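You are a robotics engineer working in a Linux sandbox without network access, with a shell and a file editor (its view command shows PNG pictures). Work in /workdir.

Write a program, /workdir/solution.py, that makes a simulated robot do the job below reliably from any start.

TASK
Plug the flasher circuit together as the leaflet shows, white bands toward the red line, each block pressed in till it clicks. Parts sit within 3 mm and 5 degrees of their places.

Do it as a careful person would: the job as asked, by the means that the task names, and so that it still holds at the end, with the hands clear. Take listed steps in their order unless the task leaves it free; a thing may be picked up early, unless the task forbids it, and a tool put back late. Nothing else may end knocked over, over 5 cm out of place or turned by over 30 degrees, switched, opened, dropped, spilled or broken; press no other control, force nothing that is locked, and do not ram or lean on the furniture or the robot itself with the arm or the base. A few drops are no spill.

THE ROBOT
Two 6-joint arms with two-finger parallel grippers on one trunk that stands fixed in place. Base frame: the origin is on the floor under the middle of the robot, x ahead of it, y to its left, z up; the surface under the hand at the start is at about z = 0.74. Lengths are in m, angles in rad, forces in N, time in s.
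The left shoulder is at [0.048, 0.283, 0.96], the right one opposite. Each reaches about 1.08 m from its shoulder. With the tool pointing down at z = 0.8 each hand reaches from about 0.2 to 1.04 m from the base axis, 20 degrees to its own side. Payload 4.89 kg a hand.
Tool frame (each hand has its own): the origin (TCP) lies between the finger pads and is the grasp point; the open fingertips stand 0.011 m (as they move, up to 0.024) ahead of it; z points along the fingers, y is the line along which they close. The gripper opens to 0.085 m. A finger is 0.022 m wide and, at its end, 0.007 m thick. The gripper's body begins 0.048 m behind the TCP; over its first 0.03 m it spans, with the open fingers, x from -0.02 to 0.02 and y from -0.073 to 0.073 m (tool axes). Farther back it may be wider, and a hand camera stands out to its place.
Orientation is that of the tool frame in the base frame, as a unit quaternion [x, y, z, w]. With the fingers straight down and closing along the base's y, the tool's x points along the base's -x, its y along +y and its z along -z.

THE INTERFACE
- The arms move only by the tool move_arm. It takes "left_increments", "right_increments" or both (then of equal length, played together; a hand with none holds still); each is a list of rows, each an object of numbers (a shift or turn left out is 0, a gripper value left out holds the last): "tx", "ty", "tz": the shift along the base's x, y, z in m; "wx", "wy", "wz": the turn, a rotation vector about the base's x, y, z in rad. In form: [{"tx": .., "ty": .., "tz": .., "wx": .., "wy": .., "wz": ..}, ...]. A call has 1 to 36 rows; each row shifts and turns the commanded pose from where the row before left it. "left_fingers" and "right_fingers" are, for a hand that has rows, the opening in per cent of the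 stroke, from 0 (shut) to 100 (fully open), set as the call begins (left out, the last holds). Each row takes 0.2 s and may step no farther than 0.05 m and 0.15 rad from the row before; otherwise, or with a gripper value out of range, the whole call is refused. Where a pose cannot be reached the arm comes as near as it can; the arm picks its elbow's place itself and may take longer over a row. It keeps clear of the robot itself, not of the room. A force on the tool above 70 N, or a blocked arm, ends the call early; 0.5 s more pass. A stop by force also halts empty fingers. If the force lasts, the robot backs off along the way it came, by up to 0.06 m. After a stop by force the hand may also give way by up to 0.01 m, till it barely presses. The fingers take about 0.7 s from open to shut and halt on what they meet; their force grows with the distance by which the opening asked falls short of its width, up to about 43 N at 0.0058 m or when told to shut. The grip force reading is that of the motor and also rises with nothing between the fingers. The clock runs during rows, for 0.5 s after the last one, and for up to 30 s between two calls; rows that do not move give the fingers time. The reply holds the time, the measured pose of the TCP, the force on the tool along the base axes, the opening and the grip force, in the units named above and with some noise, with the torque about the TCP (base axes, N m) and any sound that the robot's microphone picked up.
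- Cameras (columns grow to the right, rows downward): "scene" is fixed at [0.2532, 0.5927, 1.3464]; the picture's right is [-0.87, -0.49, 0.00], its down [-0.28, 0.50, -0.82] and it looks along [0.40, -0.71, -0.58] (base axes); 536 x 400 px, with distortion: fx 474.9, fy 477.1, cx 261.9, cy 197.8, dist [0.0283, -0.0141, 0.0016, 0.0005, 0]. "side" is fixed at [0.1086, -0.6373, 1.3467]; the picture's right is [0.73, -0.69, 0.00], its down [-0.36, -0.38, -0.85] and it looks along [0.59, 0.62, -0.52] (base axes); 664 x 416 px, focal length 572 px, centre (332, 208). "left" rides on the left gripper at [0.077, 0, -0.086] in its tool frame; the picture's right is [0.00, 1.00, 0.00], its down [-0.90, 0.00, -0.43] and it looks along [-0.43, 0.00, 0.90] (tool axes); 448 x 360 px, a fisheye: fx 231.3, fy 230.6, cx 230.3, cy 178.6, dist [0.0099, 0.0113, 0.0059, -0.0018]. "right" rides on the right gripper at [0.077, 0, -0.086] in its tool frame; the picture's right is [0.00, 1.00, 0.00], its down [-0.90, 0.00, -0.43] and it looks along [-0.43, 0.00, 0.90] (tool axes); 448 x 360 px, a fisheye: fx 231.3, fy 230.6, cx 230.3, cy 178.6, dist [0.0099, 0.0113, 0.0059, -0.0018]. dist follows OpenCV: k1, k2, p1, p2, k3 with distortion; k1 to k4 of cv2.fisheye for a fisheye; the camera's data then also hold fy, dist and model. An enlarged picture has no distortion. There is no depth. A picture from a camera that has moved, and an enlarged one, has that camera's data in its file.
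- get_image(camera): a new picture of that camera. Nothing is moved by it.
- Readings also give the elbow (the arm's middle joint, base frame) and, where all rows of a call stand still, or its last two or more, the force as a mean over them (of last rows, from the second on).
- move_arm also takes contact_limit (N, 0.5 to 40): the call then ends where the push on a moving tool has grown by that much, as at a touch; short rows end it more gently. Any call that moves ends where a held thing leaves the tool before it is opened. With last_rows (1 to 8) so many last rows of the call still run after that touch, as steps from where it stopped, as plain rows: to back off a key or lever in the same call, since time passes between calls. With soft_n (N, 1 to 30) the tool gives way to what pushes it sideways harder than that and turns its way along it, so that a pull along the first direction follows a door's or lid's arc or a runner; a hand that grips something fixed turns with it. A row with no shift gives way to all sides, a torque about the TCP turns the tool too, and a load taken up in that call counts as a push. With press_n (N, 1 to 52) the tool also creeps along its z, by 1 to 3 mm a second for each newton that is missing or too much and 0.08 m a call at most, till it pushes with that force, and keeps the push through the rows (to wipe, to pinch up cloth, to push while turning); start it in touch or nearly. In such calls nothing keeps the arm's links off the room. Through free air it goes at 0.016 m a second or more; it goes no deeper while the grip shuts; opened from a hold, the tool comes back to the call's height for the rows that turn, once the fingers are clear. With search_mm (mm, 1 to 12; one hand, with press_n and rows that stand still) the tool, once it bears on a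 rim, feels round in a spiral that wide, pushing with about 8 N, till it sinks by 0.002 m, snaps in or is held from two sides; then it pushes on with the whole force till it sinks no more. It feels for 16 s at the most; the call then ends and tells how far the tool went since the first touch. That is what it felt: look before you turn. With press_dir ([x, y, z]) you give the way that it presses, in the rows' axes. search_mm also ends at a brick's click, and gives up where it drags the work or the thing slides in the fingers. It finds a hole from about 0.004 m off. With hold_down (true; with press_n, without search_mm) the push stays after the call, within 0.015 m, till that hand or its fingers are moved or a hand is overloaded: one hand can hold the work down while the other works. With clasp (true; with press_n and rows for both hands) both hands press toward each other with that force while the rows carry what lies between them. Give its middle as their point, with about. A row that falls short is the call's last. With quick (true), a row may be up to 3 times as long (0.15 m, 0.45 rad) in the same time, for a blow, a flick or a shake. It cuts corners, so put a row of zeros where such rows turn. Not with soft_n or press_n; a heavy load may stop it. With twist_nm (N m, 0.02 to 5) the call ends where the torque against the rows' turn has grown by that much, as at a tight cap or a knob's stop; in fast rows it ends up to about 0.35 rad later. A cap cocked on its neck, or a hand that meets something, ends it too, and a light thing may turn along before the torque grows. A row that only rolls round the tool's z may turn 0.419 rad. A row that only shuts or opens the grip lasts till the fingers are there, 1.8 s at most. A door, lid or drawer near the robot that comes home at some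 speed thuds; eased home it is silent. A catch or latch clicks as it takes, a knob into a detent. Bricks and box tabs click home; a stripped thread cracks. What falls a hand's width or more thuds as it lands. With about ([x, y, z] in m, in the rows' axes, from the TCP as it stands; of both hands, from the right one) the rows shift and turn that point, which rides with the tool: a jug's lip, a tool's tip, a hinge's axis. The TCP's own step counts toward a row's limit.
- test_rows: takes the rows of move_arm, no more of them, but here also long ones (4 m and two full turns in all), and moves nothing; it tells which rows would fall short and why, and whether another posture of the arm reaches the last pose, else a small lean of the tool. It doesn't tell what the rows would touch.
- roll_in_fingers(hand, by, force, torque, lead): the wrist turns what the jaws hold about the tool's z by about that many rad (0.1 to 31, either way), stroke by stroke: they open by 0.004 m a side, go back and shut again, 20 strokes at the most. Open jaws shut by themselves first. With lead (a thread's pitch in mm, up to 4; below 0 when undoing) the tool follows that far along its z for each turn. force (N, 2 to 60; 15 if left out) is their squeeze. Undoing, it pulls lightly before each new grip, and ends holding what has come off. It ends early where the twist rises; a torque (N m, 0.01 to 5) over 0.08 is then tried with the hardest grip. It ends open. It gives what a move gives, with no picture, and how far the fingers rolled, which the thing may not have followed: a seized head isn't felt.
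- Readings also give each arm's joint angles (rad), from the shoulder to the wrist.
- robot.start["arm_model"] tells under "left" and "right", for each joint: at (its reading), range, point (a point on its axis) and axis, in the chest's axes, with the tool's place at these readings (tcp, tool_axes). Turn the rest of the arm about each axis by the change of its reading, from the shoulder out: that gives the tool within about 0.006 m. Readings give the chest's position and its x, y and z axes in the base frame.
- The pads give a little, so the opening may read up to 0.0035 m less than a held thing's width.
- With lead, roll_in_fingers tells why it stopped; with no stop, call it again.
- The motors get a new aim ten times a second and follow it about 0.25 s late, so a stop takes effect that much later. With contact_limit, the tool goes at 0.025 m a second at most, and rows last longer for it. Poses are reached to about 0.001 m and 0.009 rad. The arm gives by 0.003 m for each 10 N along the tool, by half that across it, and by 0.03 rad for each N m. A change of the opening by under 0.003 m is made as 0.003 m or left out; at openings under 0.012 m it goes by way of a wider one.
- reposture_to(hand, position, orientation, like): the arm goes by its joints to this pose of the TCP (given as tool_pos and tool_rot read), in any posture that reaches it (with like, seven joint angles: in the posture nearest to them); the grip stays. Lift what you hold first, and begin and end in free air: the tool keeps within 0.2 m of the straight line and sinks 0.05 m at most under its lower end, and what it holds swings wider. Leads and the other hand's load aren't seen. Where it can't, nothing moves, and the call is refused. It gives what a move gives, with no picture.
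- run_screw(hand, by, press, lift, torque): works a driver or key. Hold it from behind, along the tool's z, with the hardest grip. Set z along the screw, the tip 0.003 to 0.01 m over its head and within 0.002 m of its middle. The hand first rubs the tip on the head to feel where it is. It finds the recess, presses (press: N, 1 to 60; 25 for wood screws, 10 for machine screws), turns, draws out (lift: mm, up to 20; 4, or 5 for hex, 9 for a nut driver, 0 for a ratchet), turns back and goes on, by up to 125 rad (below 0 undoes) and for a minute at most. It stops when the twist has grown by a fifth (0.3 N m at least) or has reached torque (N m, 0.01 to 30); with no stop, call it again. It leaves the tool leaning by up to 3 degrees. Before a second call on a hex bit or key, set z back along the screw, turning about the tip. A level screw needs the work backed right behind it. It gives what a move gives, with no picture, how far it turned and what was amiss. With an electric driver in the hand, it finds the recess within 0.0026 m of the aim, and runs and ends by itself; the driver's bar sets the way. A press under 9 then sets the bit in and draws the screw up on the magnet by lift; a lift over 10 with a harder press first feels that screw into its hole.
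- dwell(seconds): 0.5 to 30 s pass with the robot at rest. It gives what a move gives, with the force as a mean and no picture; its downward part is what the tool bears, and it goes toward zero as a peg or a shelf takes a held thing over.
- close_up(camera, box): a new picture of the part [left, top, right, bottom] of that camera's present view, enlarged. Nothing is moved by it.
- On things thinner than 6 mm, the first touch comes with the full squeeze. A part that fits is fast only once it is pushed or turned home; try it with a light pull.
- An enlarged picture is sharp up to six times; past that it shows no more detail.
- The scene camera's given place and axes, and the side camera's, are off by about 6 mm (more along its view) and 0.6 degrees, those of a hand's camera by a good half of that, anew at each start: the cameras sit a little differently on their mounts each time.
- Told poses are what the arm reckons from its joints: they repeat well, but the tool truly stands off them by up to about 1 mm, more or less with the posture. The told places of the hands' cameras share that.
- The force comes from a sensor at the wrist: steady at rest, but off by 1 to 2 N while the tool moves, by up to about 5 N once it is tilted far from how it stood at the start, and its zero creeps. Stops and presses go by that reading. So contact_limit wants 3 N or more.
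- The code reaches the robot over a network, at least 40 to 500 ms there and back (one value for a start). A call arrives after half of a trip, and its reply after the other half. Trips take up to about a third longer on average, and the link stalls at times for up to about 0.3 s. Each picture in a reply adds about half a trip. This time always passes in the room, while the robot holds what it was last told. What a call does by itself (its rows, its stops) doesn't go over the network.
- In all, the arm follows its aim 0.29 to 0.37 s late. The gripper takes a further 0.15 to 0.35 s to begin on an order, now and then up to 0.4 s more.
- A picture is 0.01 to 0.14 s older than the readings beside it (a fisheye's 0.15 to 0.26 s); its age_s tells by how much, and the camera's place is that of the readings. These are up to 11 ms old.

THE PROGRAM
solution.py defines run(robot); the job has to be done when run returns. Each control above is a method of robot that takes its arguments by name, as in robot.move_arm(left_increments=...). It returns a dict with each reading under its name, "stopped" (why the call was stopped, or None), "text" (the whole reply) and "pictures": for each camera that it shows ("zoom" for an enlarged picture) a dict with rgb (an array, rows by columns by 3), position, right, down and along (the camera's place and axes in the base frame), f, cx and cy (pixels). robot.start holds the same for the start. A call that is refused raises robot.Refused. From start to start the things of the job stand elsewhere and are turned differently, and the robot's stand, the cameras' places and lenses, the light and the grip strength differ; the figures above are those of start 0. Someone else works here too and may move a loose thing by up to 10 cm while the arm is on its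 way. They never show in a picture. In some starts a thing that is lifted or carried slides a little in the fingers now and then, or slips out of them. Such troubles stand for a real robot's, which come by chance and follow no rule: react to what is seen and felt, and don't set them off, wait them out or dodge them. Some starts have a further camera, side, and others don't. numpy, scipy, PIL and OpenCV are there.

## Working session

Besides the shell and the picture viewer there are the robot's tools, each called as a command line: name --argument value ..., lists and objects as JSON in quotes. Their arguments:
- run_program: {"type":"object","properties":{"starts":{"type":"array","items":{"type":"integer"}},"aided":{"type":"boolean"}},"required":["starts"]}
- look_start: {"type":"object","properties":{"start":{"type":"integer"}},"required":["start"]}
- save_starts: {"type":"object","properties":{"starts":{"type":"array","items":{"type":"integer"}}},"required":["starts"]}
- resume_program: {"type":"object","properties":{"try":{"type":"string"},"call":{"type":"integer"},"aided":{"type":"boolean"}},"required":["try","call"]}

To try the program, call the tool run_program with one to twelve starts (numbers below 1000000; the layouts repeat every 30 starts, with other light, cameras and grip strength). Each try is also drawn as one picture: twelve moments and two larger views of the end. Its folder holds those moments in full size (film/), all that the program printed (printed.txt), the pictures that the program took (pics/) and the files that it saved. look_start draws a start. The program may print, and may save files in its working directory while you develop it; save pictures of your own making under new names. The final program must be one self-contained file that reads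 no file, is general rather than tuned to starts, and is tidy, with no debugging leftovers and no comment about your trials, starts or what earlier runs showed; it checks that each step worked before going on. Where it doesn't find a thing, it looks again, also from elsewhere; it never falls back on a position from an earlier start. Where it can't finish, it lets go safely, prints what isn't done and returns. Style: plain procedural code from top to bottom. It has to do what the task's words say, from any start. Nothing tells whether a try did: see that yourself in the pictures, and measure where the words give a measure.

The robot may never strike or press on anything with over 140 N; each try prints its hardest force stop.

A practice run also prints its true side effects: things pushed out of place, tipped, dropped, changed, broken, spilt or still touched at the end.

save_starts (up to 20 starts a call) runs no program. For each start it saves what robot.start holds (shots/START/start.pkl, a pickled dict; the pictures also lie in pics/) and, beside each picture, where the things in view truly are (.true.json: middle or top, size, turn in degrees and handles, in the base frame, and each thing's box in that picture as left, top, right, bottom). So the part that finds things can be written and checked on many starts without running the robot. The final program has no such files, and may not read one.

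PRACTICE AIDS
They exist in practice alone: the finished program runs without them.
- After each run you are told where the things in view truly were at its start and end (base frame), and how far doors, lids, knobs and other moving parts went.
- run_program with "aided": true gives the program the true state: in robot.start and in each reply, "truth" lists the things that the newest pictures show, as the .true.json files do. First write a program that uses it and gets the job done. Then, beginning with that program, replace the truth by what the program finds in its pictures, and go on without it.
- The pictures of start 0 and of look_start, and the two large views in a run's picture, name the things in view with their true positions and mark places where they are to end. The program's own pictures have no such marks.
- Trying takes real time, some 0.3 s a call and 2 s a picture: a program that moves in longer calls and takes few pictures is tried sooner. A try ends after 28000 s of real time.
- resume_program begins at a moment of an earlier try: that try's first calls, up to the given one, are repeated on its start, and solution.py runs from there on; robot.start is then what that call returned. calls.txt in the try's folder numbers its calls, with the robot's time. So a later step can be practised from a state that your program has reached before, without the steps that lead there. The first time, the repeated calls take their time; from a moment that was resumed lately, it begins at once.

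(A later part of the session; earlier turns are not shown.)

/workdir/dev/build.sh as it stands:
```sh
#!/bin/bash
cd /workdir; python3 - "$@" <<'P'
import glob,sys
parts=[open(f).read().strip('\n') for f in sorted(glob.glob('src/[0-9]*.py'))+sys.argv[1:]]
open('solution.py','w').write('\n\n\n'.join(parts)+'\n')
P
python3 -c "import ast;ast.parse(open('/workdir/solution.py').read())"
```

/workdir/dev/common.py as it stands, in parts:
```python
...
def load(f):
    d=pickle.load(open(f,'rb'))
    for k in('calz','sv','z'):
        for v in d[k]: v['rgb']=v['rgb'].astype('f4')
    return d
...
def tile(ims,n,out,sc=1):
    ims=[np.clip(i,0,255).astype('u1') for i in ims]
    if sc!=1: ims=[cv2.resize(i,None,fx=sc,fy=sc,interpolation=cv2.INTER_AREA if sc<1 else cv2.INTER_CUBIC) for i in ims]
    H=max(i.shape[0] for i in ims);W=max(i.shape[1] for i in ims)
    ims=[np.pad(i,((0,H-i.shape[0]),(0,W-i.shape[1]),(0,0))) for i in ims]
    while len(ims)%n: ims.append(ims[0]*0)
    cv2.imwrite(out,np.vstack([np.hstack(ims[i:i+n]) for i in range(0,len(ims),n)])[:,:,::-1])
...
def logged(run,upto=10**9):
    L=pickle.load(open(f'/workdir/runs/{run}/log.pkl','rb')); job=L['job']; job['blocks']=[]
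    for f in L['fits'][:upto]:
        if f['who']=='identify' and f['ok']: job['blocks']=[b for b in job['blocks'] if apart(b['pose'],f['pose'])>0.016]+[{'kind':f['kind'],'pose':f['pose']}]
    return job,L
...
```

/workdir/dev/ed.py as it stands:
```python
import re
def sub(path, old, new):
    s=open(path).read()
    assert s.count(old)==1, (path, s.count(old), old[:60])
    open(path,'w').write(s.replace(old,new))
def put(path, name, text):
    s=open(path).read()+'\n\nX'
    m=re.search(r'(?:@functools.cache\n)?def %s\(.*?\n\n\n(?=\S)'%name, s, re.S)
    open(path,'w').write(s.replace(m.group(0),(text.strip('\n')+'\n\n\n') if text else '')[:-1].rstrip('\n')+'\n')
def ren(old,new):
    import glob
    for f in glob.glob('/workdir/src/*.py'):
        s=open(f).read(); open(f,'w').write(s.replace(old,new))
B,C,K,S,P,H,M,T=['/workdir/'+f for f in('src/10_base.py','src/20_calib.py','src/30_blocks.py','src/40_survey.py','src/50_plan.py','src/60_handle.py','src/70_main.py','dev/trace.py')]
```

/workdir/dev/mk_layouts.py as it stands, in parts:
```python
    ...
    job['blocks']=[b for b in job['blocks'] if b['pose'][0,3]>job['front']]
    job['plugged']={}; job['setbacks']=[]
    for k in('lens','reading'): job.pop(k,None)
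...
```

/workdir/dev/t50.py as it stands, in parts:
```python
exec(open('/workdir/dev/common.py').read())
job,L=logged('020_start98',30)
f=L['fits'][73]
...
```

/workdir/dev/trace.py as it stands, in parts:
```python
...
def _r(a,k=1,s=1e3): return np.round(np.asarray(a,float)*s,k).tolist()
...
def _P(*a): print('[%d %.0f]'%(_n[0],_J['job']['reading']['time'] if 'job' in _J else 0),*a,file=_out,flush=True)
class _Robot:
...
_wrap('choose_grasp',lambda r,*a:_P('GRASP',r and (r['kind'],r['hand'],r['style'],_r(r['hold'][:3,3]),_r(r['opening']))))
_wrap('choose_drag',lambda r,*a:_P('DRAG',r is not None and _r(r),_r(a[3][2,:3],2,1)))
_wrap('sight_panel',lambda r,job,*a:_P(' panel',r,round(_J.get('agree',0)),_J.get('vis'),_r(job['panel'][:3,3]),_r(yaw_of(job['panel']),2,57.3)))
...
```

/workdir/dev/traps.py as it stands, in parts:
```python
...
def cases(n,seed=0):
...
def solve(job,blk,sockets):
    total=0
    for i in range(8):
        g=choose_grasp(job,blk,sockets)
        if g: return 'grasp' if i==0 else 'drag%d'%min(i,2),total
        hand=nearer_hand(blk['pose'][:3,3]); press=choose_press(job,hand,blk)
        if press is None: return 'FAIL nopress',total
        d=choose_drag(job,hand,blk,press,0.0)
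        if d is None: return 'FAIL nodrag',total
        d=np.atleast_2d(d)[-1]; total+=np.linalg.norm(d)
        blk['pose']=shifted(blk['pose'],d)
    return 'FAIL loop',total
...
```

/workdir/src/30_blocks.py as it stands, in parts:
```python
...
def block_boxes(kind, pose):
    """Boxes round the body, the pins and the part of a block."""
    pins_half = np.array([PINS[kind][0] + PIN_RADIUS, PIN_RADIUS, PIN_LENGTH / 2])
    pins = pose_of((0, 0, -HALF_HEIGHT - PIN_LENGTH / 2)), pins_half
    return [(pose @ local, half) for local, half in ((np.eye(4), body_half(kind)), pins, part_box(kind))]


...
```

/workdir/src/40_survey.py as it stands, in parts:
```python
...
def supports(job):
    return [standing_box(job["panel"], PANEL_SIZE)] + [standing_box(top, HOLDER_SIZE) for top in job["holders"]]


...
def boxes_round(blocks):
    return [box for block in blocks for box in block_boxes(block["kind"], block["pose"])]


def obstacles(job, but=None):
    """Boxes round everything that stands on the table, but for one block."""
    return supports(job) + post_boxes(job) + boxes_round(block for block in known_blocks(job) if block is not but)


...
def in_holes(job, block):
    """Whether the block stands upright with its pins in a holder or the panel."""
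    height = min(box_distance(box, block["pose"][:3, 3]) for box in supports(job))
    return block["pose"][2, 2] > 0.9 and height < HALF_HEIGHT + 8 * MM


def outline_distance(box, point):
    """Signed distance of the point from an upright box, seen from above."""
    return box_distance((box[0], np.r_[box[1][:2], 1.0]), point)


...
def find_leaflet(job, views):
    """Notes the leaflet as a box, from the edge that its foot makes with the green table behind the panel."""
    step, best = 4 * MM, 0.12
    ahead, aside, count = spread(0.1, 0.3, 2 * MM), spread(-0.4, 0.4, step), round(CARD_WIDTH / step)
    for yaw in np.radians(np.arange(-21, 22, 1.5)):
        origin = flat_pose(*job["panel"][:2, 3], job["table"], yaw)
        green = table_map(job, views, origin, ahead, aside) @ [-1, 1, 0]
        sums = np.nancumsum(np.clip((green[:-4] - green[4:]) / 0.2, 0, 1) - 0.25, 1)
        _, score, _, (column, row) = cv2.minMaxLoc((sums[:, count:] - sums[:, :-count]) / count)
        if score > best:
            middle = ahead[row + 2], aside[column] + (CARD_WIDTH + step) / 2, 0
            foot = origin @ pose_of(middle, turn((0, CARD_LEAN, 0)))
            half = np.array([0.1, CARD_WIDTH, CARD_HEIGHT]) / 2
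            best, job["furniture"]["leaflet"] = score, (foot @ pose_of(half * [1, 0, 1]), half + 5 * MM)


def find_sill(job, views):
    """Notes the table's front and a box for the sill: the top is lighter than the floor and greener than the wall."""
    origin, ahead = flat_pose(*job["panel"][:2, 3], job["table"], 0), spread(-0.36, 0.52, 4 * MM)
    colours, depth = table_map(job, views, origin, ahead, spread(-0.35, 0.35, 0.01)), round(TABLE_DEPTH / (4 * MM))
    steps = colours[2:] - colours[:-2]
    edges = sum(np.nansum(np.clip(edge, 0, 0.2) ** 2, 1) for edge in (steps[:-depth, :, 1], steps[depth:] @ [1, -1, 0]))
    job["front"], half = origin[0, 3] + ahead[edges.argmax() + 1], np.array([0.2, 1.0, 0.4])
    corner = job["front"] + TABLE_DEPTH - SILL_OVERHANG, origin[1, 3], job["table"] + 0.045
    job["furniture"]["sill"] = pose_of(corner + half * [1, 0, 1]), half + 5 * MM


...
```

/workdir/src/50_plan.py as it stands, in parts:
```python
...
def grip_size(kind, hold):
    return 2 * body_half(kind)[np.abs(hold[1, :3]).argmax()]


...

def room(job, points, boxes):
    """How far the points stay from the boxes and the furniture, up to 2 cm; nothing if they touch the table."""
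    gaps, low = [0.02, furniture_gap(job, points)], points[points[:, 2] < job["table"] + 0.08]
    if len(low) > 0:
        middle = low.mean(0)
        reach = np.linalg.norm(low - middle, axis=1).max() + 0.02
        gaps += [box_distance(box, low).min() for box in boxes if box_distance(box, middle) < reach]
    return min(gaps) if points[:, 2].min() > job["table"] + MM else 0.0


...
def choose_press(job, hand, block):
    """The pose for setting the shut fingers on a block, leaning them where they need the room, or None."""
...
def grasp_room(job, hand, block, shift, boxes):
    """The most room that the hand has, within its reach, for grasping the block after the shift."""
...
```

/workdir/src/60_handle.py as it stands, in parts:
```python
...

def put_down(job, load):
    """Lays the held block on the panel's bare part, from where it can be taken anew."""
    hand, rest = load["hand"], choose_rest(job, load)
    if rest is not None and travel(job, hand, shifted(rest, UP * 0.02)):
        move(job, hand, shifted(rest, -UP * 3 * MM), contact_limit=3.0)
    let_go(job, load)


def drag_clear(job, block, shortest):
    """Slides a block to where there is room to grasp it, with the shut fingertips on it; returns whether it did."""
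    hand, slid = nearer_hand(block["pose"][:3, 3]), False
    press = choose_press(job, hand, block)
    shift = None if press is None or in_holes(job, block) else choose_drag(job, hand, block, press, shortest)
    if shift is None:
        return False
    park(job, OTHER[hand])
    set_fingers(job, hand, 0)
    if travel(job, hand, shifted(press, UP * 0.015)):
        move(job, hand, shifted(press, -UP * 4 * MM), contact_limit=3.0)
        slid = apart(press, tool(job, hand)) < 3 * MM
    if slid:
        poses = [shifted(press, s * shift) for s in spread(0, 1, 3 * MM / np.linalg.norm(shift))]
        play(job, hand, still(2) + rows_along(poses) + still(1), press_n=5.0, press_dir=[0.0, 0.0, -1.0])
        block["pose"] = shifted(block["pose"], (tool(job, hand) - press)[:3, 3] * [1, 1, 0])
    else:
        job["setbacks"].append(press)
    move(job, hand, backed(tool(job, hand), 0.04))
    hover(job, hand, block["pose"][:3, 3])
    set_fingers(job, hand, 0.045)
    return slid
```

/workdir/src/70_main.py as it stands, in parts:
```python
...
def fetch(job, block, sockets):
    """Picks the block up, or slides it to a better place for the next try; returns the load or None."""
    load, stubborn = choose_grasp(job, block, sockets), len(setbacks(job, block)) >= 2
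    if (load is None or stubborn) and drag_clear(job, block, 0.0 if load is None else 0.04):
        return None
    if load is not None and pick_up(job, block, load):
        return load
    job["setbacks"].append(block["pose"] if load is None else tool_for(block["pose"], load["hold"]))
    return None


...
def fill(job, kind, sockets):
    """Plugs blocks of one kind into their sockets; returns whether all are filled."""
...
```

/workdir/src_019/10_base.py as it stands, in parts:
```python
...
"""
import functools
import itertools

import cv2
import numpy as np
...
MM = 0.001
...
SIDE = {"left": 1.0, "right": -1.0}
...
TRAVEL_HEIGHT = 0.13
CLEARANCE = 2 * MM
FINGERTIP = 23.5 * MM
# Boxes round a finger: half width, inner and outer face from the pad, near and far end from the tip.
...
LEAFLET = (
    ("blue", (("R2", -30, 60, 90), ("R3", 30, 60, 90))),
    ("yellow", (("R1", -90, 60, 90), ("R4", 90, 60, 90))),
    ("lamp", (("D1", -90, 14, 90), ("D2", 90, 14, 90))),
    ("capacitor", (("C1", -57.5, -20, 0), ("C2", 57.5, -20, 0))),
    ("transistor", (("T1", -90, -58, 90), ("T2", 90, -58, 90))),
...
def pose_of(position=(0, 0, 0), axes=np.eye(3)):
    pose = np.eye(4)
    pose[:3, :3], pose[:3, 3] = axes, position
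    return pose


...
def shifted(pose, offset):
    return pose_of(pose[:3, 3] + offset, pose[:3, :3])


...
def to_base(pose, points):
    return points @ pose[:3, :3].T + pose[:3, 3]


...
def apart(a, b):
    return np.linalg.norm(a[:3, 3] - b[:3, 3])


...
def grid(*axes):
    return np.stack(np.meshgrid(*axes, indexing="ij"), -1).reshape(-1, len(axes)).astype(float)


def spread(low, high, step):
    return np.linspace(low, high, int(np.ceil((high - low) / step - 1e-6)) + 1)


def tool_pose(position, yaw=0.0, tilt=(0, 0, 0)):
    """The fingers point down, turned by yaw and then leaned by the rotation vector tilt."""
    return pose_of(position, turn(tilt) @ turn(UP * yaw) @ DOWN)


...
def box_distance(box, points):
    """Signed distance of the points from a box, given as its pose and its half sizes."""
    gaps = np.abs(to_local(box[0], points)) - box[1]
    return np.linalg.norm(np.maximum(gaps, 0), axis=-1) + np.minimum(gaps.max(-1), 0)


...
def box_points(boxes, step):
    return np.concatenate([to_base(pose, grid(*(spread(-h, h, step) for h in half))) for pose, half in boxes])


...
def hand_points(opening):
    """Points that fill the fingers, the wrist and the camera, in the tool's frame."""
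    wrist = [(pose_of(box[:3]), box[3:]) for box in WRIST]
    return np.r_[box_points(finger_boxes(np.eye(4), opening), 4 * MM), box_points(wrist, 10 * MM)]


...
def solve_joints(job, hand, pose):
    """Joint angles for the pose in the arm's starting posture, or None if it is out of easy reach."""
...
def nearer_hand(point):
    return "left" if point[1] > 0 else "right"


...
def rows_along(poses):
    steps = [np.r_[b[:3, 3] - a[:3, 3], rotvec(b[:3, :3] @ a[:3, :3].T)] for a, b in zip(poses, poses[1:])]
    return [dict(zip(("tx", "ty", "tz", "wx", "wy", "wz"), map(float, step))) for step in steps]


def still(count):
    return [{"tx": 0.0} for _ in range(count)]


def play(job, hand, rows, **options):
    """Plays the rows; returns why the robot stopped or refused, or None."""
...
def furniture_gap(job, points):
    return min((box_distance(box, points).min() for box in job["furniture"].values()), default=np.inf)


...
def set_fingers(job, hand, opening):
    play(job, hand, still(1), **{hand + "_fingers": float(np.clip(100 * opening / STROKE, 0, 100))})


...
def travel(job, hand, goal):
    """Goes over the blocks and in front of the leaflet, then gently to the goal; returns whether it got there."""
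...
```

```bash
cd /workdir && rm -rf src_020 && cp -r src src_020 && python - <<'E'
import sys; sys.path.insert(0,'dev')
from ed import *
sub(B,"import functools\nimport itertools\n","import functools\nimport heapq\nimport itertools\n")
sub(B,"CLEARANCE = 2 * MM\n","CLEARANCE, FURNITURE_MARGIN = 2 * MM, 5 * MM\n")
sub(S,"(foot @ pose_of(half * [1, 0, 1]), half + 5 * MM)","(foot @ pose_of(half * [1, 0, 1]), half + FURNITURE_MARGIN)")
sub(S,"pose_of(corner + half * [1, 0, 1]), half + 5 * MM","pose_of(corner + half * [1, 0, 1]), half + FURNITURE_MARGIN")
sub(P,"def room(job, points, boxes):","def room(job, points, boxes, leeway=0.0):")
sub(P,"[0.02, furniture_gap(job, points)], points","[0.02, furniture_gap(job, points) + leeway], points")
put(P,'choose_drag','''
def slides(job, block, press, boxes):
    """Yields, the easiest first, the ways to slide a block under the pressing fingers: cost, final room and shifts."""
    body, fingers = box_points(boxes_round([block]), 3 * MM), to_base(press, hand_points(0.0))
    body, axes = body[body[:, 2] > body[:, 2].min() + 6 * MM], 3 * MM * job["panel"][:3, :2].T
    least = min(room(job, body, boxes, FURNITURE_MARGIN), 0) - MM
    front = min(job["front"] + 0.035 - block["pose"][0, 3], 0)
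    queue, seen = [(0.0, [(0, 0)])], {(0, 0)}
    while queue:
        cost, cells = heapq.heappop(queue)
        shifts = cells @ axes
        clear = room(job, body + shifts[-1], boxes, FURNITURE_MARGIN)
        if clear < least or shifts[-1, 0] < front or room(job, fingers + shifts[-1], boxes) <= 0:
            continue
        yield cost, clear, shifts
        for step in itertools.product((0, -1, 1), repeat=2):
            if (cell := tuple(np.add(cells[-1], step))) not in seen:
                seen.add(cell)
                heapq.heappush(queue, (cost + np.linalg.norm(step @ axes) * (1 + (clear < 2 * MM)), cells + [cell]))


def choose_drag(job, hand, block, press, shortest):
    """The shifts by which to slide a block to where there is room for a grasp, else room round it; or None."""
    boxes, options = obstacles(job, block), []
    for cost, clear, shifts in itertools.islice(slides(job, block, press, boxes), 1500):
        if np.linalg.norm(shifts[-1]) > shortest:
            gap = grasp_room(job, hand, block, shifts[-1], boxes)
            worth = min(gap, 9 * MM) if gap > CLEARANCE else 0.2 * clear - 0.05
            options.append((0.06 * cost + 0.02 * shifts[-1, 0] - worth, shifts))
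            if gap > 9 * MM:
                break
    return min(options, key=lambda option: option[0], default=(0, None))[1]
''')
E
sed -i 's/choose_drag(job,hand,blk,press,0.0)/choose_drag(job,hand,blk,press,0.005)/' dev/traps.py
OMP_NUM_THREADS=1 python dev/traps.py 300
```

```text
slow 43 drag1 19
slow 219 drag1 20
slow 261 drag1 15
slow 278 drag1 16
('back', 'FAIL loop') 2
('back', 'drag1') 42
('back', 'grasp') 47
('front', 'drag1') 11
('front', 'grasp') 30
('panel', 'drag1') 4
('panel', 'grasp') 72
('side', 'drag1') 33
('side', 'grasp') 59
[159, 196] 440
```

```bash
cd /workdir && cat > dev/t51.py <<'E'
__name__='x'
exec(open('/workdir/dev/traps.py').read())
def plan_pic(job,blk,path=None,txt=''):
    c=blk['pose'][:3,3]; g=grid(np.arange(-.12,.12,.001),np.arange(-.25,.25,.001),[0])+[c[0],c[1],job['table']+0.009]
    im=np.full((len(g),3),255,'u1')
    for b in obstacles(job,blk): im[box_distance(b,g)<0]=(120,120,120)
    for b in job['furniture'].values(): im[box_distance(b,g)<-5*MM]=(0,0,200)
    for b in block_boxes(blk['kind'],blk['pose']): im[box_distance(b,g)<0]=(255,0,0)
    im=np.ascontiguousarray(im.reshape(240,500,3))
    if path is not None:
        for p in path: cv2.circle(im,(int(250+p[1]*1e3),int(120+p[0]*1e3)),1,(0,160,0),-1)
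    cv2.putText(im,txt,(3,16),0,0.5,(0,0,0),1); return im
ims=[]
cs=cases(300)
todo=[(cs[i][3],cs[i][4],str(i)) for i in (159,196,43,219,261,278,8,14,17)]
job,L=logged('020_start98',30); job['blocks']=[b for b in job['blocks'] if b['kind'] not in('blue','yellow')]
blk={'kind':'yellow','pose':L['fits'][73]['pose']}; job['blocks'].append(blk); job['setbacks']=[]
todo.append((job,blk,'98'))
for job,blk,name in todo:
    hand=nearer_hand(blk['pose'][:3,3]); t=time.time(); press=choose_press(job,hand,blk); d=choose_drag(job,hand,blk,press,0.005)
    ims.append(plan_pic(job,blk,d,'%s %.0fs gap %.1f'%(name,time.time()-t,-1 if d is None else 1e3*grasp_room(job,hand,blk,d[-1],obstacles(job,blk)))))
tile([np.pad(i,((2,2),(2,2),(0,0))) for i in ims],2,'v/a.png')
E
OMP_NUM_THREADS=1 python dev/t51.py
```

```text
(no output)
```

View /workdir/v/a.png

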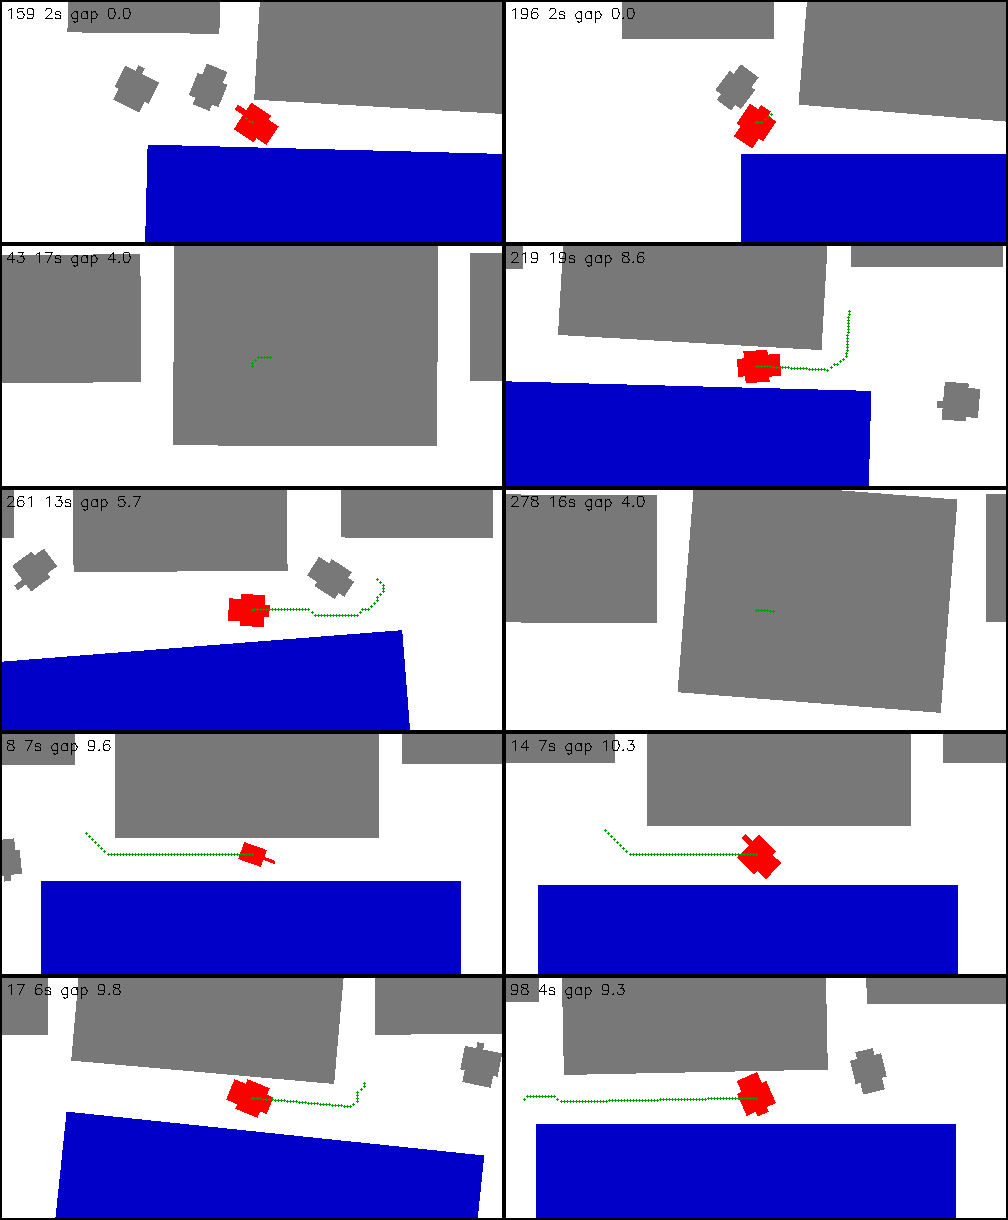

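```bash
cd /workdir && python - <<'E'
import sys; sys.path.insert(0,'dev')
from ed import *
put(P,'slides','''
def slides(job, block, press, boxes):
    """Yields, the easiest first, the ways to slide a block under the pressing fingers: cost, final room and shifts."""
    body, fingers = box_points(boxes_round([block]), 3 * MM), to_base(press, hand_points(0.0))
    body, axes = body[body[:, 2] > body[:, 2].min() + 6 * MM], 3 * MM * job["panel"][:3, :2].T
    start, least = block["pose"][:3, 3], min(room(job, body, boxes, FURNITURE_MARGIN), 0) - MM
    under = [box for box in supports(job) if outline_distance(box, start) < -8 * MM]
    queue, seen = [(0.0, [(0, 0)])], {(0, 0)}
    while queue:
        cost, cells = heapq.heappop(queue)
        shifts = cells @ axes
        end, clear = start + shifts[-1], room(job, body + shifts[-1], boxes, FURNITURE_MARGIN)
        falls = end[0] < min(start[0], job["front"] + 0.035) or any(outline_distance(b, end) > -8 * MM for b in under)
        if falls or clear < least or room(job, fingers + shifts[-1], boxes) <= 0:
            continue
        yield cost, clear, shifts
        for step in itertools.product((0, -1, 1), repeat=2):
            if (cell := tuple(np.add(cells[-1], step))) not in seen:
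                seen.add(cell)
                heapq.heappush(queue, (cost + np.linalg.norm(step @ axes) * (1 + (clear < 2 * MM)), cells + [cell]))
''')
sub(P,'''    boxes, options = obstacles(job, block), []
    for cost, clear, shifts in''','''    floor, options = box_points(boxes_round([block]), 3 * MM)[:, 2].min() + 3 * MM, []
    boxes = [(pose, half) for pose, half in obstacles(job, block) if pose[2, 3] + np.abs(pose[2, :3]) @ half > floor]
    for cost, clear, shifts in''')
sub(H,'''    shift = None if press is None or in_holes(job, block) else choose_drag(job, hand, block, press, shortest)
    if shift is None:''','''    shifts = None if press is None or in_holes(job, block) else choose_drag(job, hand, block, press, shortest)
    if shifts is None:''')
sub(H,'''        poses = [shifted(press, s * shift) for s in spread(0, 1, 3 * MM / np.linalg.norm(shift))]
        play(job, hand, still(2) + rows_along(poses) + still(1), press_n=5.0, press_dir=[0.0, 0.0, -1.0])
''','''        rows = rows_along([shifted(press, shift) for shift in shifts])
        play(job, hand, still(2) + rows + still(1), press_n=5.0, press_dir=[0.0, 0.0, -1.0])
''')
sub(M,"0.0 if load is None else 0.04","5 * MM if load is None else 0.04")
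sub(T,"_P('DRAG',r is not None and _r(r),","_P('DRAG',r is not None and (len(r),_r(r[-1])),")
E
cat > dev/resume98.py <<'E'
def run(robot):
    L=pickle.load(open('/workdir/runs/020_start98/log.pkl','rb')); job=L['job']; job['blocks']=[]
    for f in L['fits'][:30]:
        if f['who']=='identify' and f['ok'] and f['kind'] not in('blue','yellow'):
            job['blocks']=[b for b in job['blocks'] if apart(b['pose'],f['pose'])>0.016]+[{'kind':f['kind'],'pose':f['pose'],'view':None}]
    job['blocks'].append({'kind':'yellow','pose':L['fits'][70]['pose'],'view':None})
    job['robot']=_Robot(robot); job['setbacks']=[]; _J['job']=job
    job['reading']=robot.dwell(seconds=0.5)
    print(fill(job,*LEAFLET[1]))
    pickle.dump(_log,open('log.pkl','wb'))
E
cat dev/trace.py dev/resume98.py > v/tr.py; dev/build.sh v/tr.py; sed -n 400,410p runs/020_start98/calls.txt; (OMP_NUM_THREADS=1 python dev/traps.py 300 > v/traps.txt 2>&1 &)
```

```text
400 874.9 s get_image
401 875.7 s close_up
402 880.8 s move_arm
403 881.1 s get_image
404 884.0 s move_arm
405 884.4 s get_image
406 887.2 s move_arm
407 887.5 s get_image
408 903.9 s move_arm
409 907.8 s move_arm
410 910.6 s move_arm
```

resume_program --try "020_start98" --call 407

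```text
start 98: the program ran to its end; ended at 1107 s after 81 calls; force stops 0; side effects: none; picture: runs/021_start98/film.png
truly, at the start (base frame, m): plug-in panel middle [0.623, 0.101, 0.759], turned -89.0 degrees; blue resistor block middle [0.445, 0.408, 0.749], turned -168.0 degrees; capacitor block middle [0.728, 0.276, 0.749], turned -77.0 degrees; lamp block middle [0.605, 0.458, 0.749], turned 147.0 degrees; transistor block middle [0.455, 0.168, 0.749], turned -37.0 degrees; yellow resistor block middle [0.478, 0.291, 0.749], turned 119.0 degrees; yellow resistor block middle [0.477, -0.203, 0.749], turned 29.0 degrees; transistor block middle [0.47, -0.131, 0.749], turned 112.0 degrees; lamp block middle [0.625, -0.234, 0.749], turned -10.0 degrees; capacitor block middle [0.716, -0.212, 0.749], turned 59.0 degrees; blue resistor block middle [0.73, -0.145, 0.749], turned 55.0 degrees; purple resistor block middle [0.632, 0.35, 0.765], turned -90.0 degrees; leaflet middle [0.871, 0.151, 0.873], turned -91.0 degrees; block holder middle [0.597, 0.35, 0.748], turned -90.0 degrees; purple resistor block middle [0.562, -0.182, 0.765], turned -90.0 degrees; block holder middle [0.597, -0.13, 0.748], turned -90.0 degrees
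truly, at the end (base frame, m): plug-in panel middle [0.623, 0.101, 0.759], turned -89.0 degrees; blue resistor block middle [0.683, 0.072, 0.773], turned 91.0 degrees; capacitor block middle [0.728, 0.276, 0.749], turned -77.0 degrees; lamp block middle [0.605, 0.458, 0.749], turned 147.0 degrees; transistor block middle [0.455, 0.168, 0.749], turned -37.0 degrees; yellow resistor block middle [0.684, 0.012, 0.773], turned 91.0 degrees; yellow resistor block middle [0.681, 0.192, 0.773], turned -89.0 degrees; transistor block middle [0.47, -0.131, 0.749], turned 112.0 degrees; lamp block middle [0.625, -0.234, 0.749], turned -10.0 degrees; capacitor block middle [0.716, -0.212, 0.749], turned 59.0 degrees; blue resistor block middle [0.682, 0.132, 0.773], turned 91.0 degrees; purple resistor block middle [0.632, 0.35, 0.765], turned -90.0 degrees; leaflet middle [0.873, 0.15, 0.873], turned -90.0 degrees; block holder middle [0.597, 0.35, 0.748], turned -90.0 degrees; stepper motor box middle [0.527, -0.605, 0.764], turned -86.0 degrees; solder spool middle [0.607, -0.515, 0.755], turned -90.0 degrees
True
```

```bash
cd /workdir && grep -v "identify" runs/021_start98/trace.txt | sed -e "s/'press_dir': \[0.0, 0.0, -1.0\]//" | cut -c1-170 | head -50; cat v/traps.txt
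```

```text
[8 908]  fit#0 examine yellow left ok [63.95, 43.42, 0.77, 1.0, 0.98] [139.0, 62.0] [755.0, 163.0, 749.0] up [-0.0, -1.0, 0.0] sh 0.77 [1, 1]
[10 908] GRASP None
[10 908] DRAG (78, [1.7, -231.0, 0.0]) [0.0, 0.0, -1.0]
[16 931]   move left {'contact_limit': 3.0} [0.7549, 0.1637, 0.782] [0.7, 1.1, 1.9] 0.0 heard None stopped in row 3 (left hand): the force on the tool changed by as much 
[17 933]   move left {'press_n': 5.0, } [0.7585, 0.063, 0.782] [0.0, 3.7, 6.5] 0.0 heard None None
[18 941]   move left {'press_n': 5.0, } [0.7561, -0.0458, 0.7822] [1.5, 3.7, 5.8] 0.0 heard None None
[19 949]   move left {'press_n': 5.0, } [0.7583, -0.0671, 0.782] [-2.3, 4.2, 5.1] 0.0 heard None None
[34 988]  fit#2 examine yellow right NO [27.32, 22.66, 0.4, 0.78, 0.53] [62.0, 24.0] [761.0, -53.0, 749.0] up [0.0, -1.0, 0.0] sh 0.40 [0, 1]
[34 988]  fit#3 free yellow right ok [76.57, 50.94, 0.9, 0.9, 0.97] [148.0, 148.0] [760.0, -49.0, 748.0] up [-0.01, 1.0, 0.02] sh 0.90 [1, 1]
[34 988]  fit#4 examine yellow right ok [70.64, 52.21, 0.94, 1.0, 0.89] [144.0, 79.0] [759.0, -49.0, 749.0] up [0.0, -1.0, 0.0] sh 0.86 [1, 1]
[35 988] GRASP ('yellow', 'right', 'ends', [0.0, 0.0, 18.5], 44.0)
[41 1032]  fit#5 pick_up yellow right ok [73.67, 64.13, 0.88, 0.59, 0.97] [139.0, 74.0] d [-0.0, -0.3, 0.3] [1.2, -0.0, -0.3]
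[50 1052]  fit#6 measure_held yellow right ok [58.62, 45.97, 0.63, 0.92, 0.77] [59.0, 53.0] hold [-1.1, 0.6, 17.9] [0.0, 2.7, -0.0]
[50 1052]  fit#7 measure_held yellow right ok [65.31, 54.64, 0.75, 0.92, 0.71] [65.0] hold [-2.3, 0.1, 19.2] [0.0, 1.7, -0.0]
[56 1063]  fit#8 hand_over yellow left ok [25.81, 36.93, 0.75, 0.65, -1.0] [26.0] d [-1.0, -2.3, -0.9] [0.1, 0.0, 0.0]
[61 1073]  fit#9 measure_held yellow right ok [66.98, 53.52, 0.88, 0.75, 0.9] [67.0, 14.0] hold [-1.6, 0.9, 18.1] [0.0, -0.2, -0.0]
[66 1086]  fit#10 measure_held yellow left ok [38.42, 46.52, 0.66, 0.82, -1.0] [38.0] hold [-1.6, -0.1, 18.8] [-0.0, -0.2, 0.0]
[67 1086]  panel True 197 213 [622.7, 100.2, 764.0] -89.0
[69 1089]  fit#11 measure_held yellow left ok [40.47, 47.8, 0.68, 0.84, -1.0] [40.0] hold [-1.6, -0.0, 19.5] [-0.0, -0.2, 0.0]
[70 1089]  panel True 158 170 [622.7, 100.2, 764.2] -89.02
[72 1092]  fit#12 measure_held yellow left ok [39.52, 47.45, 0.67, 0.83, -1.0] [40.0] hold [-1.7, -0.1, 19.5] [-0.0, -0.2, 0.0]
[73 1092]  panel True 158 169 [622.8, 100.5, 764.0] -89.0
[75 1095]   move left {'press_n': 22.0, } [0.6799, 0.1916, 0.7956] [-6.7, 2.9, 20.3] 0.018 heard snap None
[75 1098] PRESS True [0.4, -0.1, 0.1]
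[80 1106]  fit#13 is_seated yellow left ok [61.51, 63.89, 0.91, 1.0, -1.0] [62.0] d [0.6, 0.4, -0.2] [-0.1, -0.0, 0.6]
[80 1106] PLUG True ['R3', 'R2', 'R4', 'R1']
slow 219 drag1 19
('back', 'FAIL loop') 2
('back', 'drag1') 42
('back', 'grasp') 47
('front', 'drag1') 11
('front', 'grasp') 30
('panel', 'drag1') 4
('panel', 'grasp') 72
('side', 'drag1') 33
('side', 'grasp') 59
[159, 196] 382
```

```bash
cd /workdir && python - <<'E'
import sys; sys.path.insert(0,'dev')
from ed import *
sub(M,'''        put_down(job, load)
    hovering''','''        put_down(job, load)
    else:
        print(f"A {load['kind']} block left the fingers before it was home; looking for it again.")
    hovering''')
E
cat > dev/drop2.py <<'E'
import random
_dropped={}
_deliver=deliver
def deliver(job, load, sockets):
    key=(load['kind'],len(sockets))
    if key not in _dropped:
        _dropped[key]=1
        rng=random.Random(str(key)+str(job['robot'].start['left_tool_pos']))
        hand=load['hand']
        if rng.random()<0.65: q=[-SIDE[hand]*rng.uniform(-0.02,0.11),0.107+rng.uniform(0.004,0.02),0]
        else: q=[-SIDE[hand]*(0.132+rng.uniform(0.004,0.02)),rng.uniform(-0.07,0.06),0]
        t=to_base(job['panel'],np.array(q))
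        for yaw in sorted([rng.uniform(-1.6,1.6) for _ in range(6)]+[0.0],key=lambda y:-abs(y)):
            p=tool_pose((t[0],t[1],job['table']+0.075),yaw)
            if furniture_gap(job,to_base(p,hand_points(0.05)))>0.002 and solve_joints(job,hand,p) is not None: break
        ok=travel(job,hand,p)
        set_fingers(job,hand,grip_size(load['kind'],load['hold'])+0.01); set_fingers(job,hand,0)
        _P('DROPPED',ok,load['kind'],_r(t,0))
    _deliver(job,load,sockets)
_fill=fill
def fill(job,kind,sockets):
    r=_fill(job,kind,sockets)
    if not r: _P('FILL False',kind)
    return True
E
cat dev/trace.py dev/drop2.py > v/td.py; dev/build.sh v/td.py
```

```text
(no output)
```

run_program --starts '[43,47,38]'

```text
start 43: the program ran to its end; ended at 3782 s after 1399 calls; force stops 0; side effects: none; picture: runs/022_start43/film.png
truly, at the start (base frame, m): plug-in panel middle [0.617, 0.06, 0.759], turned -90.0 degrees; blue resistor block middle [0.689, 0.246, 0.749], turned -115.0 degrees; capacitor block middle [0.823, 0.309, 0.749], turned 84.0 degrees; lamp block middle [0.578, 0.399, 0.749], turned -5.0 degrees; transistor block middle [0.681, 0.34, 0.749], turned -87.0 degrees; yellow resistor block middle [0.728, 0.31, 0.749], turned 177.0 degrees; yellow resistor block middle [0.443, -0.085, 0.749], turned -139.0 degrees; transistor block middle [0.52, -0.278, 0.749], turned -98.0 degrees; lamp block middle [0.474, -0.2, 0.749], turned 12.0 degrees; capacitor block middle [0.741, -0.223, 0.749], turned 121.0 degrees; blue resistor block middle [0.692, -0.125, 0.749], turned 112.0 degrees; purple resistor block middle [0.562, -0.232, 0.765], turned -90.0 degrees; block holder middle [0.597, -0.18, 0.748], turned -90.0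 degrees; purple resistor block middle [0.632, 0.3, 0.765], turned -90.0 degrees; block holder middle [0.597, 0.3, 0.748], turned -90.0 degrees; leaflet middle [0.86, 0.055, 0.873], turned -87.0 degrees
truly, at the end (base frame, m): plug-in panel middle [0.617, 0.06, 0.759], turned -90.0 degrees; blue resistor block middle [0.677, 0.03, 0.773], turned 90.0 degrees; capacitor block middle [0.596, 0.002, 0.774], turned 90.0 degrees; lamp block middle [0.63, -0.03, 0.775], turned -90.0 degrees; transistor block middle [0.558, -0.03, 0.773], turned -90.0 degrees; yellow resistor block middle [0.676, -0.03, 0.773], turned 90.0 degrees; yellow resistor block middle [0.677, 0.15, 0.773], turned 90.0 degrees; transistor block middle [0.559, 0.15, 0.773], turned -90.0 degrees; lamp block middle [0.631, 0.15, 0.775], turned -90.0 degrees; capacitor block middle [0.597, 0.118, 0.774], turned 90.0 degrees; blue resistor block middle [0.677, 0.09, 0.773], turned -90.0 degrees; solder spool middle [0.607, -0.565, 0.755], turned -90.0 degrees; stepper motor box middle [0.527, -0.655, 0.764], turned -86.0 degrees; yellow test lead middle [0.505, 0.635, 0.743]; yellow banana plug middle [0.6, 0.609, 0.746], turned -90.0 degrees; purple resistor block middle [0.632, 0.3, 0.765], turned -90.0 degrees
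A blue block left the fingers before it was home; looking for it again.
A blue block left the fingers before it was home; looking for it again.
A yellow block left the fingers before it was home; looking for it again.
A yellow block left the fingers before it was home; looking for it again.
A lamp block left the fingers before it was home; looking for it again.
A lamp block left the fingers before it was home; looking for it again.
A capacitor block left the fingers before it was home; looking for it again.
A capacitor block left the fingers before it was home; looking for it again.
A transistor block left the fingers before it was home; looking for it again.
A transistor block left the fingers before it was home; looking for it again.
All blocks are plugged in.
real 4066 cpu 1051 calls 1399 {'get_image': 346, 'move_arm': 2362, 'close_up': 261}

start 47: the program ran to its end; ended at 2623 s after 1152 calls; force stops 0; side effects: none; picture: runs/022_start47/film.png
truly, at the start (base frame, m): plug-in panel middle [0.667, -0.04, 0.759], turned -90.0 degrees; blue resistor block middle [0.771, 0.165, 0.749], turned -21.0 degrees; capacitor block middle [0.717, 0.323, 0.749], turned -114.0 degrees; lamp block middle [0.845, 0.282, 0.749], turned -171.0 degrees; transistor block middle [0.501, 0.107, 0.749], turned 163.0 degrees; yellow resistor block middle [0.519, 0.28, 0.749], turned 55.0 degrees; yellow resistor block middle [0.521, -0.261, 0.749], turned 137.0 degrees; transistor block middle [0.6, -0.404, 0.749], turned 94.0 degrees; lamp block middle [0.763, -0.312, 0.749], turned -126.0 degrees; capacitor block middle [0.774, -0.377, 0.749], turned -175.0 degrees; blue resistor block middle [0.491, -0.127, 0.749], turned -63.0 degrees; purple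 resistor block middle [0.682, 0.2, 0.765], turned -90.0 degrees; block holder middle [0.647, 0.2, 0.748], turned -90.0 degrees; purple resistor block middle [0.612, -0.332, 0.765], turned -90.0 degrees; block holder middle [0.647, -0.28, 0.748], turned -90.0 degrees; yellow banana plug middle [0.65, 0.509, 0.746], turned -90.0 degrees
truly, at the end (base frame, m): plug-in panel middle [0.666, -0.04, 0.759], turned -90.0 degrees; blue resistor block middle [0.725, -0.07, 0.773], turned -90.0 degrees; capacitor block middle [0.645, -0.098, 0.774], turned -90.0 degrees; lamp block middle [0.679, -0.13, 0.775], turned -90.0 degrees; transistor block middle [0.607, -0.13, 0.773], turned -90.0 degrees; yellow resistor block middle [0.725, -0.13, 0.773], turned -90.0 degrees; yellow resistor block middle [0.726, 0.05, 0.773], turned -90.0 degrees; transistor block middle [0.608, 0.05, 0.773], turned -90.0 degrees; lamp block middle [0.68, 0.05, 0.775], turned -91.0 degrees; capacitor block middle [0.646, 0.018, 0.774], turned 90.0 degrees; blue resistor block middle [0.726, -0.01, 0.773], turned -90.0 degrees; yellow test lead middle [0.554, 0.535, 0.743]; purple resistor block middle [0.614, -0.34, 0.765], turned -88.0 degrees; yellow banana plug middle [0.65, 0.509, 0.746], turned -90.0 degrees; yellow banana plug middle [0.65, 0.561, 0.746], turned -90.0 degrees; solder spool middle [0.657, -0.665, 0.755], turned -90.0 degrees
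A blue block left the fingers before it was home; looking for it again.
A blue block left the fingers before it was home; looking for it again.
A yellow block left the fingers before it was home; looking for it again.
A yellow block left the fingers before it was home; looking for it again.
A lamp block left the fingers before it was home; looking for it again.
A lamp block left the fingers before it was home; looking for it again.
A capacitor block left the fingers before it was home; looking for it again.
A capacitor block left the fingers before it was home; looking for it again.
A transistor block left the fingers before it was home; looking for it again.
A transistor block left the fingers before it was home; looking for it again.
All blocks are plugged in.
real 3227 cpu 915 calls 1152 {'get_image': 271, 'move_arm': 1797, 'close_up': 195}

start 38: the program ran to its end; ended at 4936 s after 1551 calls; force stops 0; side effects: none; picture: runs/022_start38/film.png
truly, at the start (base frame, m): plug-in panel middle [0.623, 0.101, 0.759], turned -89.0 degrees; blue resistor block middle [0.445, 0.408, 0.749], turned -168.0 degrees; capacitor block middle [0.728, 0.276, 0.749], turned -77.0 degrees; lamp block middle [0.605, 0.458, 0.749], turned 147.0 degrees; transistor block middle [0.455, 0.168, 0.749], turned -37.0 degrees; yellow resistor block middle [0.478, 0.291, 0.749], turned 119.0 degrees; yellow resistor block middle [0.477, -0.203, 0.749], turned 29.0 degrees; transistor block middle [0.47, -0.131, 0.749], turned 112.0 degrees; lamp block middle [0.625, -0.234, 0.749], turned -10.0 degrees; capacitor block middle [0.716, -0.212, 0.749], turned 59.0 degrees; blue resistor block middle [0.73, -0.145, 0.749], turned 55.0 degrees; purple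 resistor block middle [0.632, 0.35, 0.765], turned -90.0 degrees; block holder middle [0.597, 0.35, 0.748], turned -90.0 degrees; purple resistor block middle [0.562, -0.182, 0.765], turned -90.0 degrees; block holder middle [0.597, -0.13, 0.748], turned -90.0 degrees; leaflet middle [0.871, 0.151, 0.873], turned -91.0 degrees
truly, at the end (base frame, m): plug-in panel middle [0.621, 0.101, 0.759], turned -89.0 degrees; blue resistor block middle [0.682, 0.072, 0.773], turned -89.0 degrees; capacitor block middle [0.603, 0.042, 0.774], turned 92.0 degrees; lamp block middle [0.637, 0.011, 0.775], turned -89.0 degrees; transistor block middle [0.565, 0.01, 0.773], turned -89.0 degrees; yellow resistor block middle [0.683, 0.012, 0.773], turned -89.0 degrees; yellow resistor block middle [0.68, 0.192, 0.773], turned -89.0 degrees; transistor block middle [0.562, 0.19, 0.773], turned -89.0 degrees; lamp block middle [0.634, 0.191, 0.775], turned -89.0 degrees; capacitor block middle [0.6, 0.158, 0.774], turned 91.0 degrees; blue resistor block middle [0.681, 0.132, 0.773], turned -89.0 degrees; stepper motor box middle [0.527, -0.605, 0.764], turned -86.0 degrees; solder spool middle [0.607, -0.515, 0.755], turned -90.0 degrees; purple resistor block middle [0.632, 0.352, 0.765], turned -90.0 degrees; block holder middle [0.597, 0.352, 0.748], turned -90.0 degrees; jumper wire box middle [0.657, -0.605, 0.755], turned -86.0 degrees
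truly, parts that move: brown shipping carton left bottom flap turns from 90 (shut) to 0 (open) degrees: 0 at the start, 0 to 0 on the way, 0 at the end
A blue block left the fingers before it was home; looking for it again.
A blue block left the fingers before it was home; looking for it again.
A yellow block left the fingers before it was home; looking for it again.
A yellow block left the fingers before it was home; looking for it again.
A lamp block left the fingers before it was home; looking for it again.
A lamp block left the fingers before it was home; looking for it again.
A capacitor block left the fingers before it was home; looking for it again.
A capacitor block left the fingers before it was home; looking for it again.
A transistor block left the fingers before it was home; looking for it again.
A transistor block left the fingers before it was home; looking for it again.
All blocks are plugged in.
real 6237 cpu 2538 calls 1551 {'get_image': 686, 'move_arm': 2673, 'close_up': 289}
```

```bash
cd /workdir; for s in 43 47 38; do echo == $s; grep "DROPPED\|DRAG\|GRASP None\|odd\|survey\|INSPECT\|PICK_UP\|CLOSE_ON\|DOUBT\|FURN\|REFUS" runs/022_start$s/trace.txt | sed -e "s/\(survey\) .*/\1/" -e 's/\[\([0-9]*\) [0-9]*\]/\1/' -e "s/GRASP None/GN/" -e "s/DROPPED/\nDROP/" -e "s/\.0\b//g" -e "s/GRASP ('[a-z]*', '[a-z]*', 'odd'.*/ODD/" -e "s/\(PICK_UP\|CLOSE_ON\) False.*/\1-F/" | tr '\n' ';' | sed 's/;DROP/\nDROP/g' | cut -c1-900; echo; done
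```

```text
== 43
78 survey;83 GN;83 DRAG (5, [12, 0.1, 0]) [0, 0, -1];98 GN;98 DRAG (5, [12, 0.1, 0]) [0, 0, -1];126 
DROP True blue [735, 87, 764];143 GN;143 DRAG (24, [0.5, -69, 0]) [0, 0, -1];223 
DROP True blue [734, 42, 764];306 
DROP True yellow [734, -46, 764];323 GN;323 DRAG (3, [-6, -0, 0]) [0, 0, -1];343 GN;343 DRAG (3, [-6, -0, 0]) [0, 0, -1];361 GN;361 DRAG (3, [-6, -0, 0]) [0, 0, -1];379 GN;379 DRAG (4, [-9, -0.1, 0]) [0, 0, -1];397 GN;397 DRAG (3, [-6, -0, 0]) [0, 0, -1];415 GN;415 DRAG (4, [-9, -0.1, 0]) [0, 0, -1];433 GN;433 DRAG (4, [-9, -0.1, 0]) [0, 0, -1];451 GN;451 DRAG (24, [-26.6, -57.2, 0]) [0, 0, -1];537 
DROP True yellow [737, 95, 763];553 DOUBT yellow [744, 119, 755] 1;563 GN;563 DRAG (77, [-23, -225.1, 0]) [0, 0, -1];583 INSPECT None yellow [720, -105.6, 752.8];611 survey;621 GN;621 DRAG (41, [-39.5, 98.8, 0]) [0, 0, -1];688 GN;688 DRAG (9, [-0.1, 24, 0]) [0, 0, -1];716 
DROP True lamp [730, 51, 763];732 GN;732 DRAG (63, [-26, -174.2, 0]) [0, 0, -1];824 
DROP True lamp [741, -16, 764];841 GN;841 DRAG (33, [-17.7, -96.1, 0]) [0, 0, -1];915 GN;915 DRAG (15, [-0.1, 42, 0]) [-0.39, 0, -0.92];953 
DROP True capacitor [635, 204, 763];963 ODD;1053 
DROP False capacitor [556, -89, 764];1084 survey;1183 GN;1183 DRAG (11, [30, 0.1, 0]) [0, 0, -1];1211 
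DROP True transistor [734, 144, 764];1229 ODD;1316 
DROP True transistor [729, 18, 764];1333 ODD;

== 47
74 survey;122 survey;141 
DROP True blue [685, -192, 764];151 DOUBT blue [691, -189, 755] 2;156 ODD;240 
DROP True blue [786, 30, 763];258 GN;258 DRAG (20, [-5.9, 57, 0]) [0, 0, -1];343 
DROP True yellow [661, 99, 764];352 DOUBT yellow [651, 500, 755] 1;357 DOUBT yellow [640, 547, 755] 1;384 survey;452 
DROP True yellow [606, -185, 764];462 DOUBT yellow [621, -188, 755] 1;467 GN;467 DRAG (30, [-87, -9.2, 0]) [0, 0, -1];482 INSPECT None yellow [534.9, -196.7, 753.8];555 
DROP True lamp [785, 50, 763];573 GN;573 DRAG (18, [0.1, 51, 0]) [0, 0, -1];658 
DROP True lamp [791, -39, 764];675 GN;675 DRAG (59, [-32.6, -162.1, 0]) [0, 0, -1];760 
DROP True capacitor [792, -38, 764];777 GN;777 DRAG (56, [-38.7, 147.1, 0]) [0, 0, -1];853 
DROP True capacitor [704, 106, 764];863 DOUBT capacitor [704, 107, 755] 1;868 ODD;953 
DROP True transistor [684, -189, 763];986 survey;1049 
DROP True transistor [669, 105, 764];1059 ODD;1104 survey;

== 38
71 survey;90 
DROP True blue [605, 249, 764];100 GN;100 DRAG (33, [-95.9, -7.4, 0]) [0, 0, -1];115 INSPECT None blue [498.1, 245.7, 751.1];120 GN;120 DRAG (32, [-92.9, -7.4, 0]) [0, 0, -1];135 INSPECT None blue [498.2, 245, 751.1];140 DOUBT blue [587, 249, 755] 2;145 GN;145 DRAG (31, [-89.9, -7.3, 0]) [0, 0, -1];160 INSPECT None blue [498.4, 244.2, 751.4];165 DOUBT blue [583, 249, 755] 2;170 GN;170 DRAG (31, [-90, -1.3, 0]) [0, 0, -1];185 INSPECT None blue [495.3, 249.5, 751.4];191 INSPECT None blue [584.1, 247.8, 748.9];196 GN;196 DRAG (20, [-57, -0.8, 0]) [-0.2, 0, -0.98];262 GN;262 DRAG (28, [-81, -3.9, 0]) [0, 0, -1];277 INSPECT None blue [501, 246.8, 750.8];282 DRAG (20, [-57, -0.7, 0]) [0, 0, -1];304 
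DROP True blue [734, 131, 764];321 GN;321 DRAG (66, [-21.8, -189.3, 0]) [0, 0, -1];345 ODD;437 
DROP True yellow [623, 246, 764];447 GN;447 DRAG (23, [28.9, 66.5, 0]) [0, 0, -1];522 
DROP True yellow [743, 177, 764];539 GN;539 DRAG (85, [-17.8, -246.3, 0]) [0, 0, -1];565 INSPECT None yellow [734.4, -58, 748.2];574 GN;574 DRAG (14, [-29.6, -30.4, 0]) [0, 0, -1];641 GN;641 DRAG (6, [0.3, -15, 0]) [0, 0, -1];656 GN;656 DRAG (6, [-0.3, 15, 0]) [0, 0, -1];684 
DROP True lamp [746, 111, 764];700 GN;700 DRAG (54, [-15.2, -159.3, 0]) [0, 0, -1];720 ODD;807 
DROP True lamp [734, 74, 764];824 GN;824 DRAG (50, [-30.4, -132.6, 0]) [0, 0, -1];910 
DROP True capacitor [737, 189, 764];926 DOUBT capacitor [769, 139, 755] 2;935 GN;993 GN;1002 GN;1011 GN;1011 DRAG (30, [-25.3, 86.6, 0]) [0, 0, -1];1035 INSPECT None capacitor [743.8, 228.6, 757.6];1044 GN;1044 DRAG (3, [-6, -0.1, 0]) [0, 0, -1];1062 ODD;1062 DRAG (14, [-12.6, 38.8, 0]) [0, 0, -1];1081 INSPECT None capacitor [752.4, 180, 752.5];1090 ODD;1090 DRAG (27, [-13.2, 77.8, 0]) [0, 0, -1];1114 INSPECT None capacitor [748.1, 225.4, 751.7];1123 DRAG (15, [-3.6, 41.9, 0]) [0, 0, -1];1155 
DROP True capacitor [554, 245, 764];1165 ODD;1165 DRAG (18, [-51, -0.8, 0]) [0, 0, -1];1179 ODD;1262 
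DROP True transistor [564, 243, 763];1319 DRAG (15, [-42, -0.7, 0]) [0, 0, -1];1347 
DROP True transistor [739, 103, 764];1363 GN;1363 DRAG (4, [-9, -0.1, 0]) [0, 0, -1];1382 GN;1382 DRAG (4, [-9, -0.1, 0]) [0, 0, -1];1401 GN;1401 DRAG (4, [-9, -0.1, 0]) [0, 0, -1];1419 GN;1419 DRAG (4, [-9, -0.1, 0]) [0, 0, -1];1438 GN;1438 DRAG (4, [-9, -0.1, 0]) [0, 0, -1];1457 GN;1457 DRAG (4, [-9, -0.1, 0]) [0, 0, -1];1475 GN;1475 DRAG (4, [-9, -0.1, 0]) [0, 0, -1];1494 GN;1494 DRAG (60, [-29.6, 158.5, 0]) [0, 0, -1];
```

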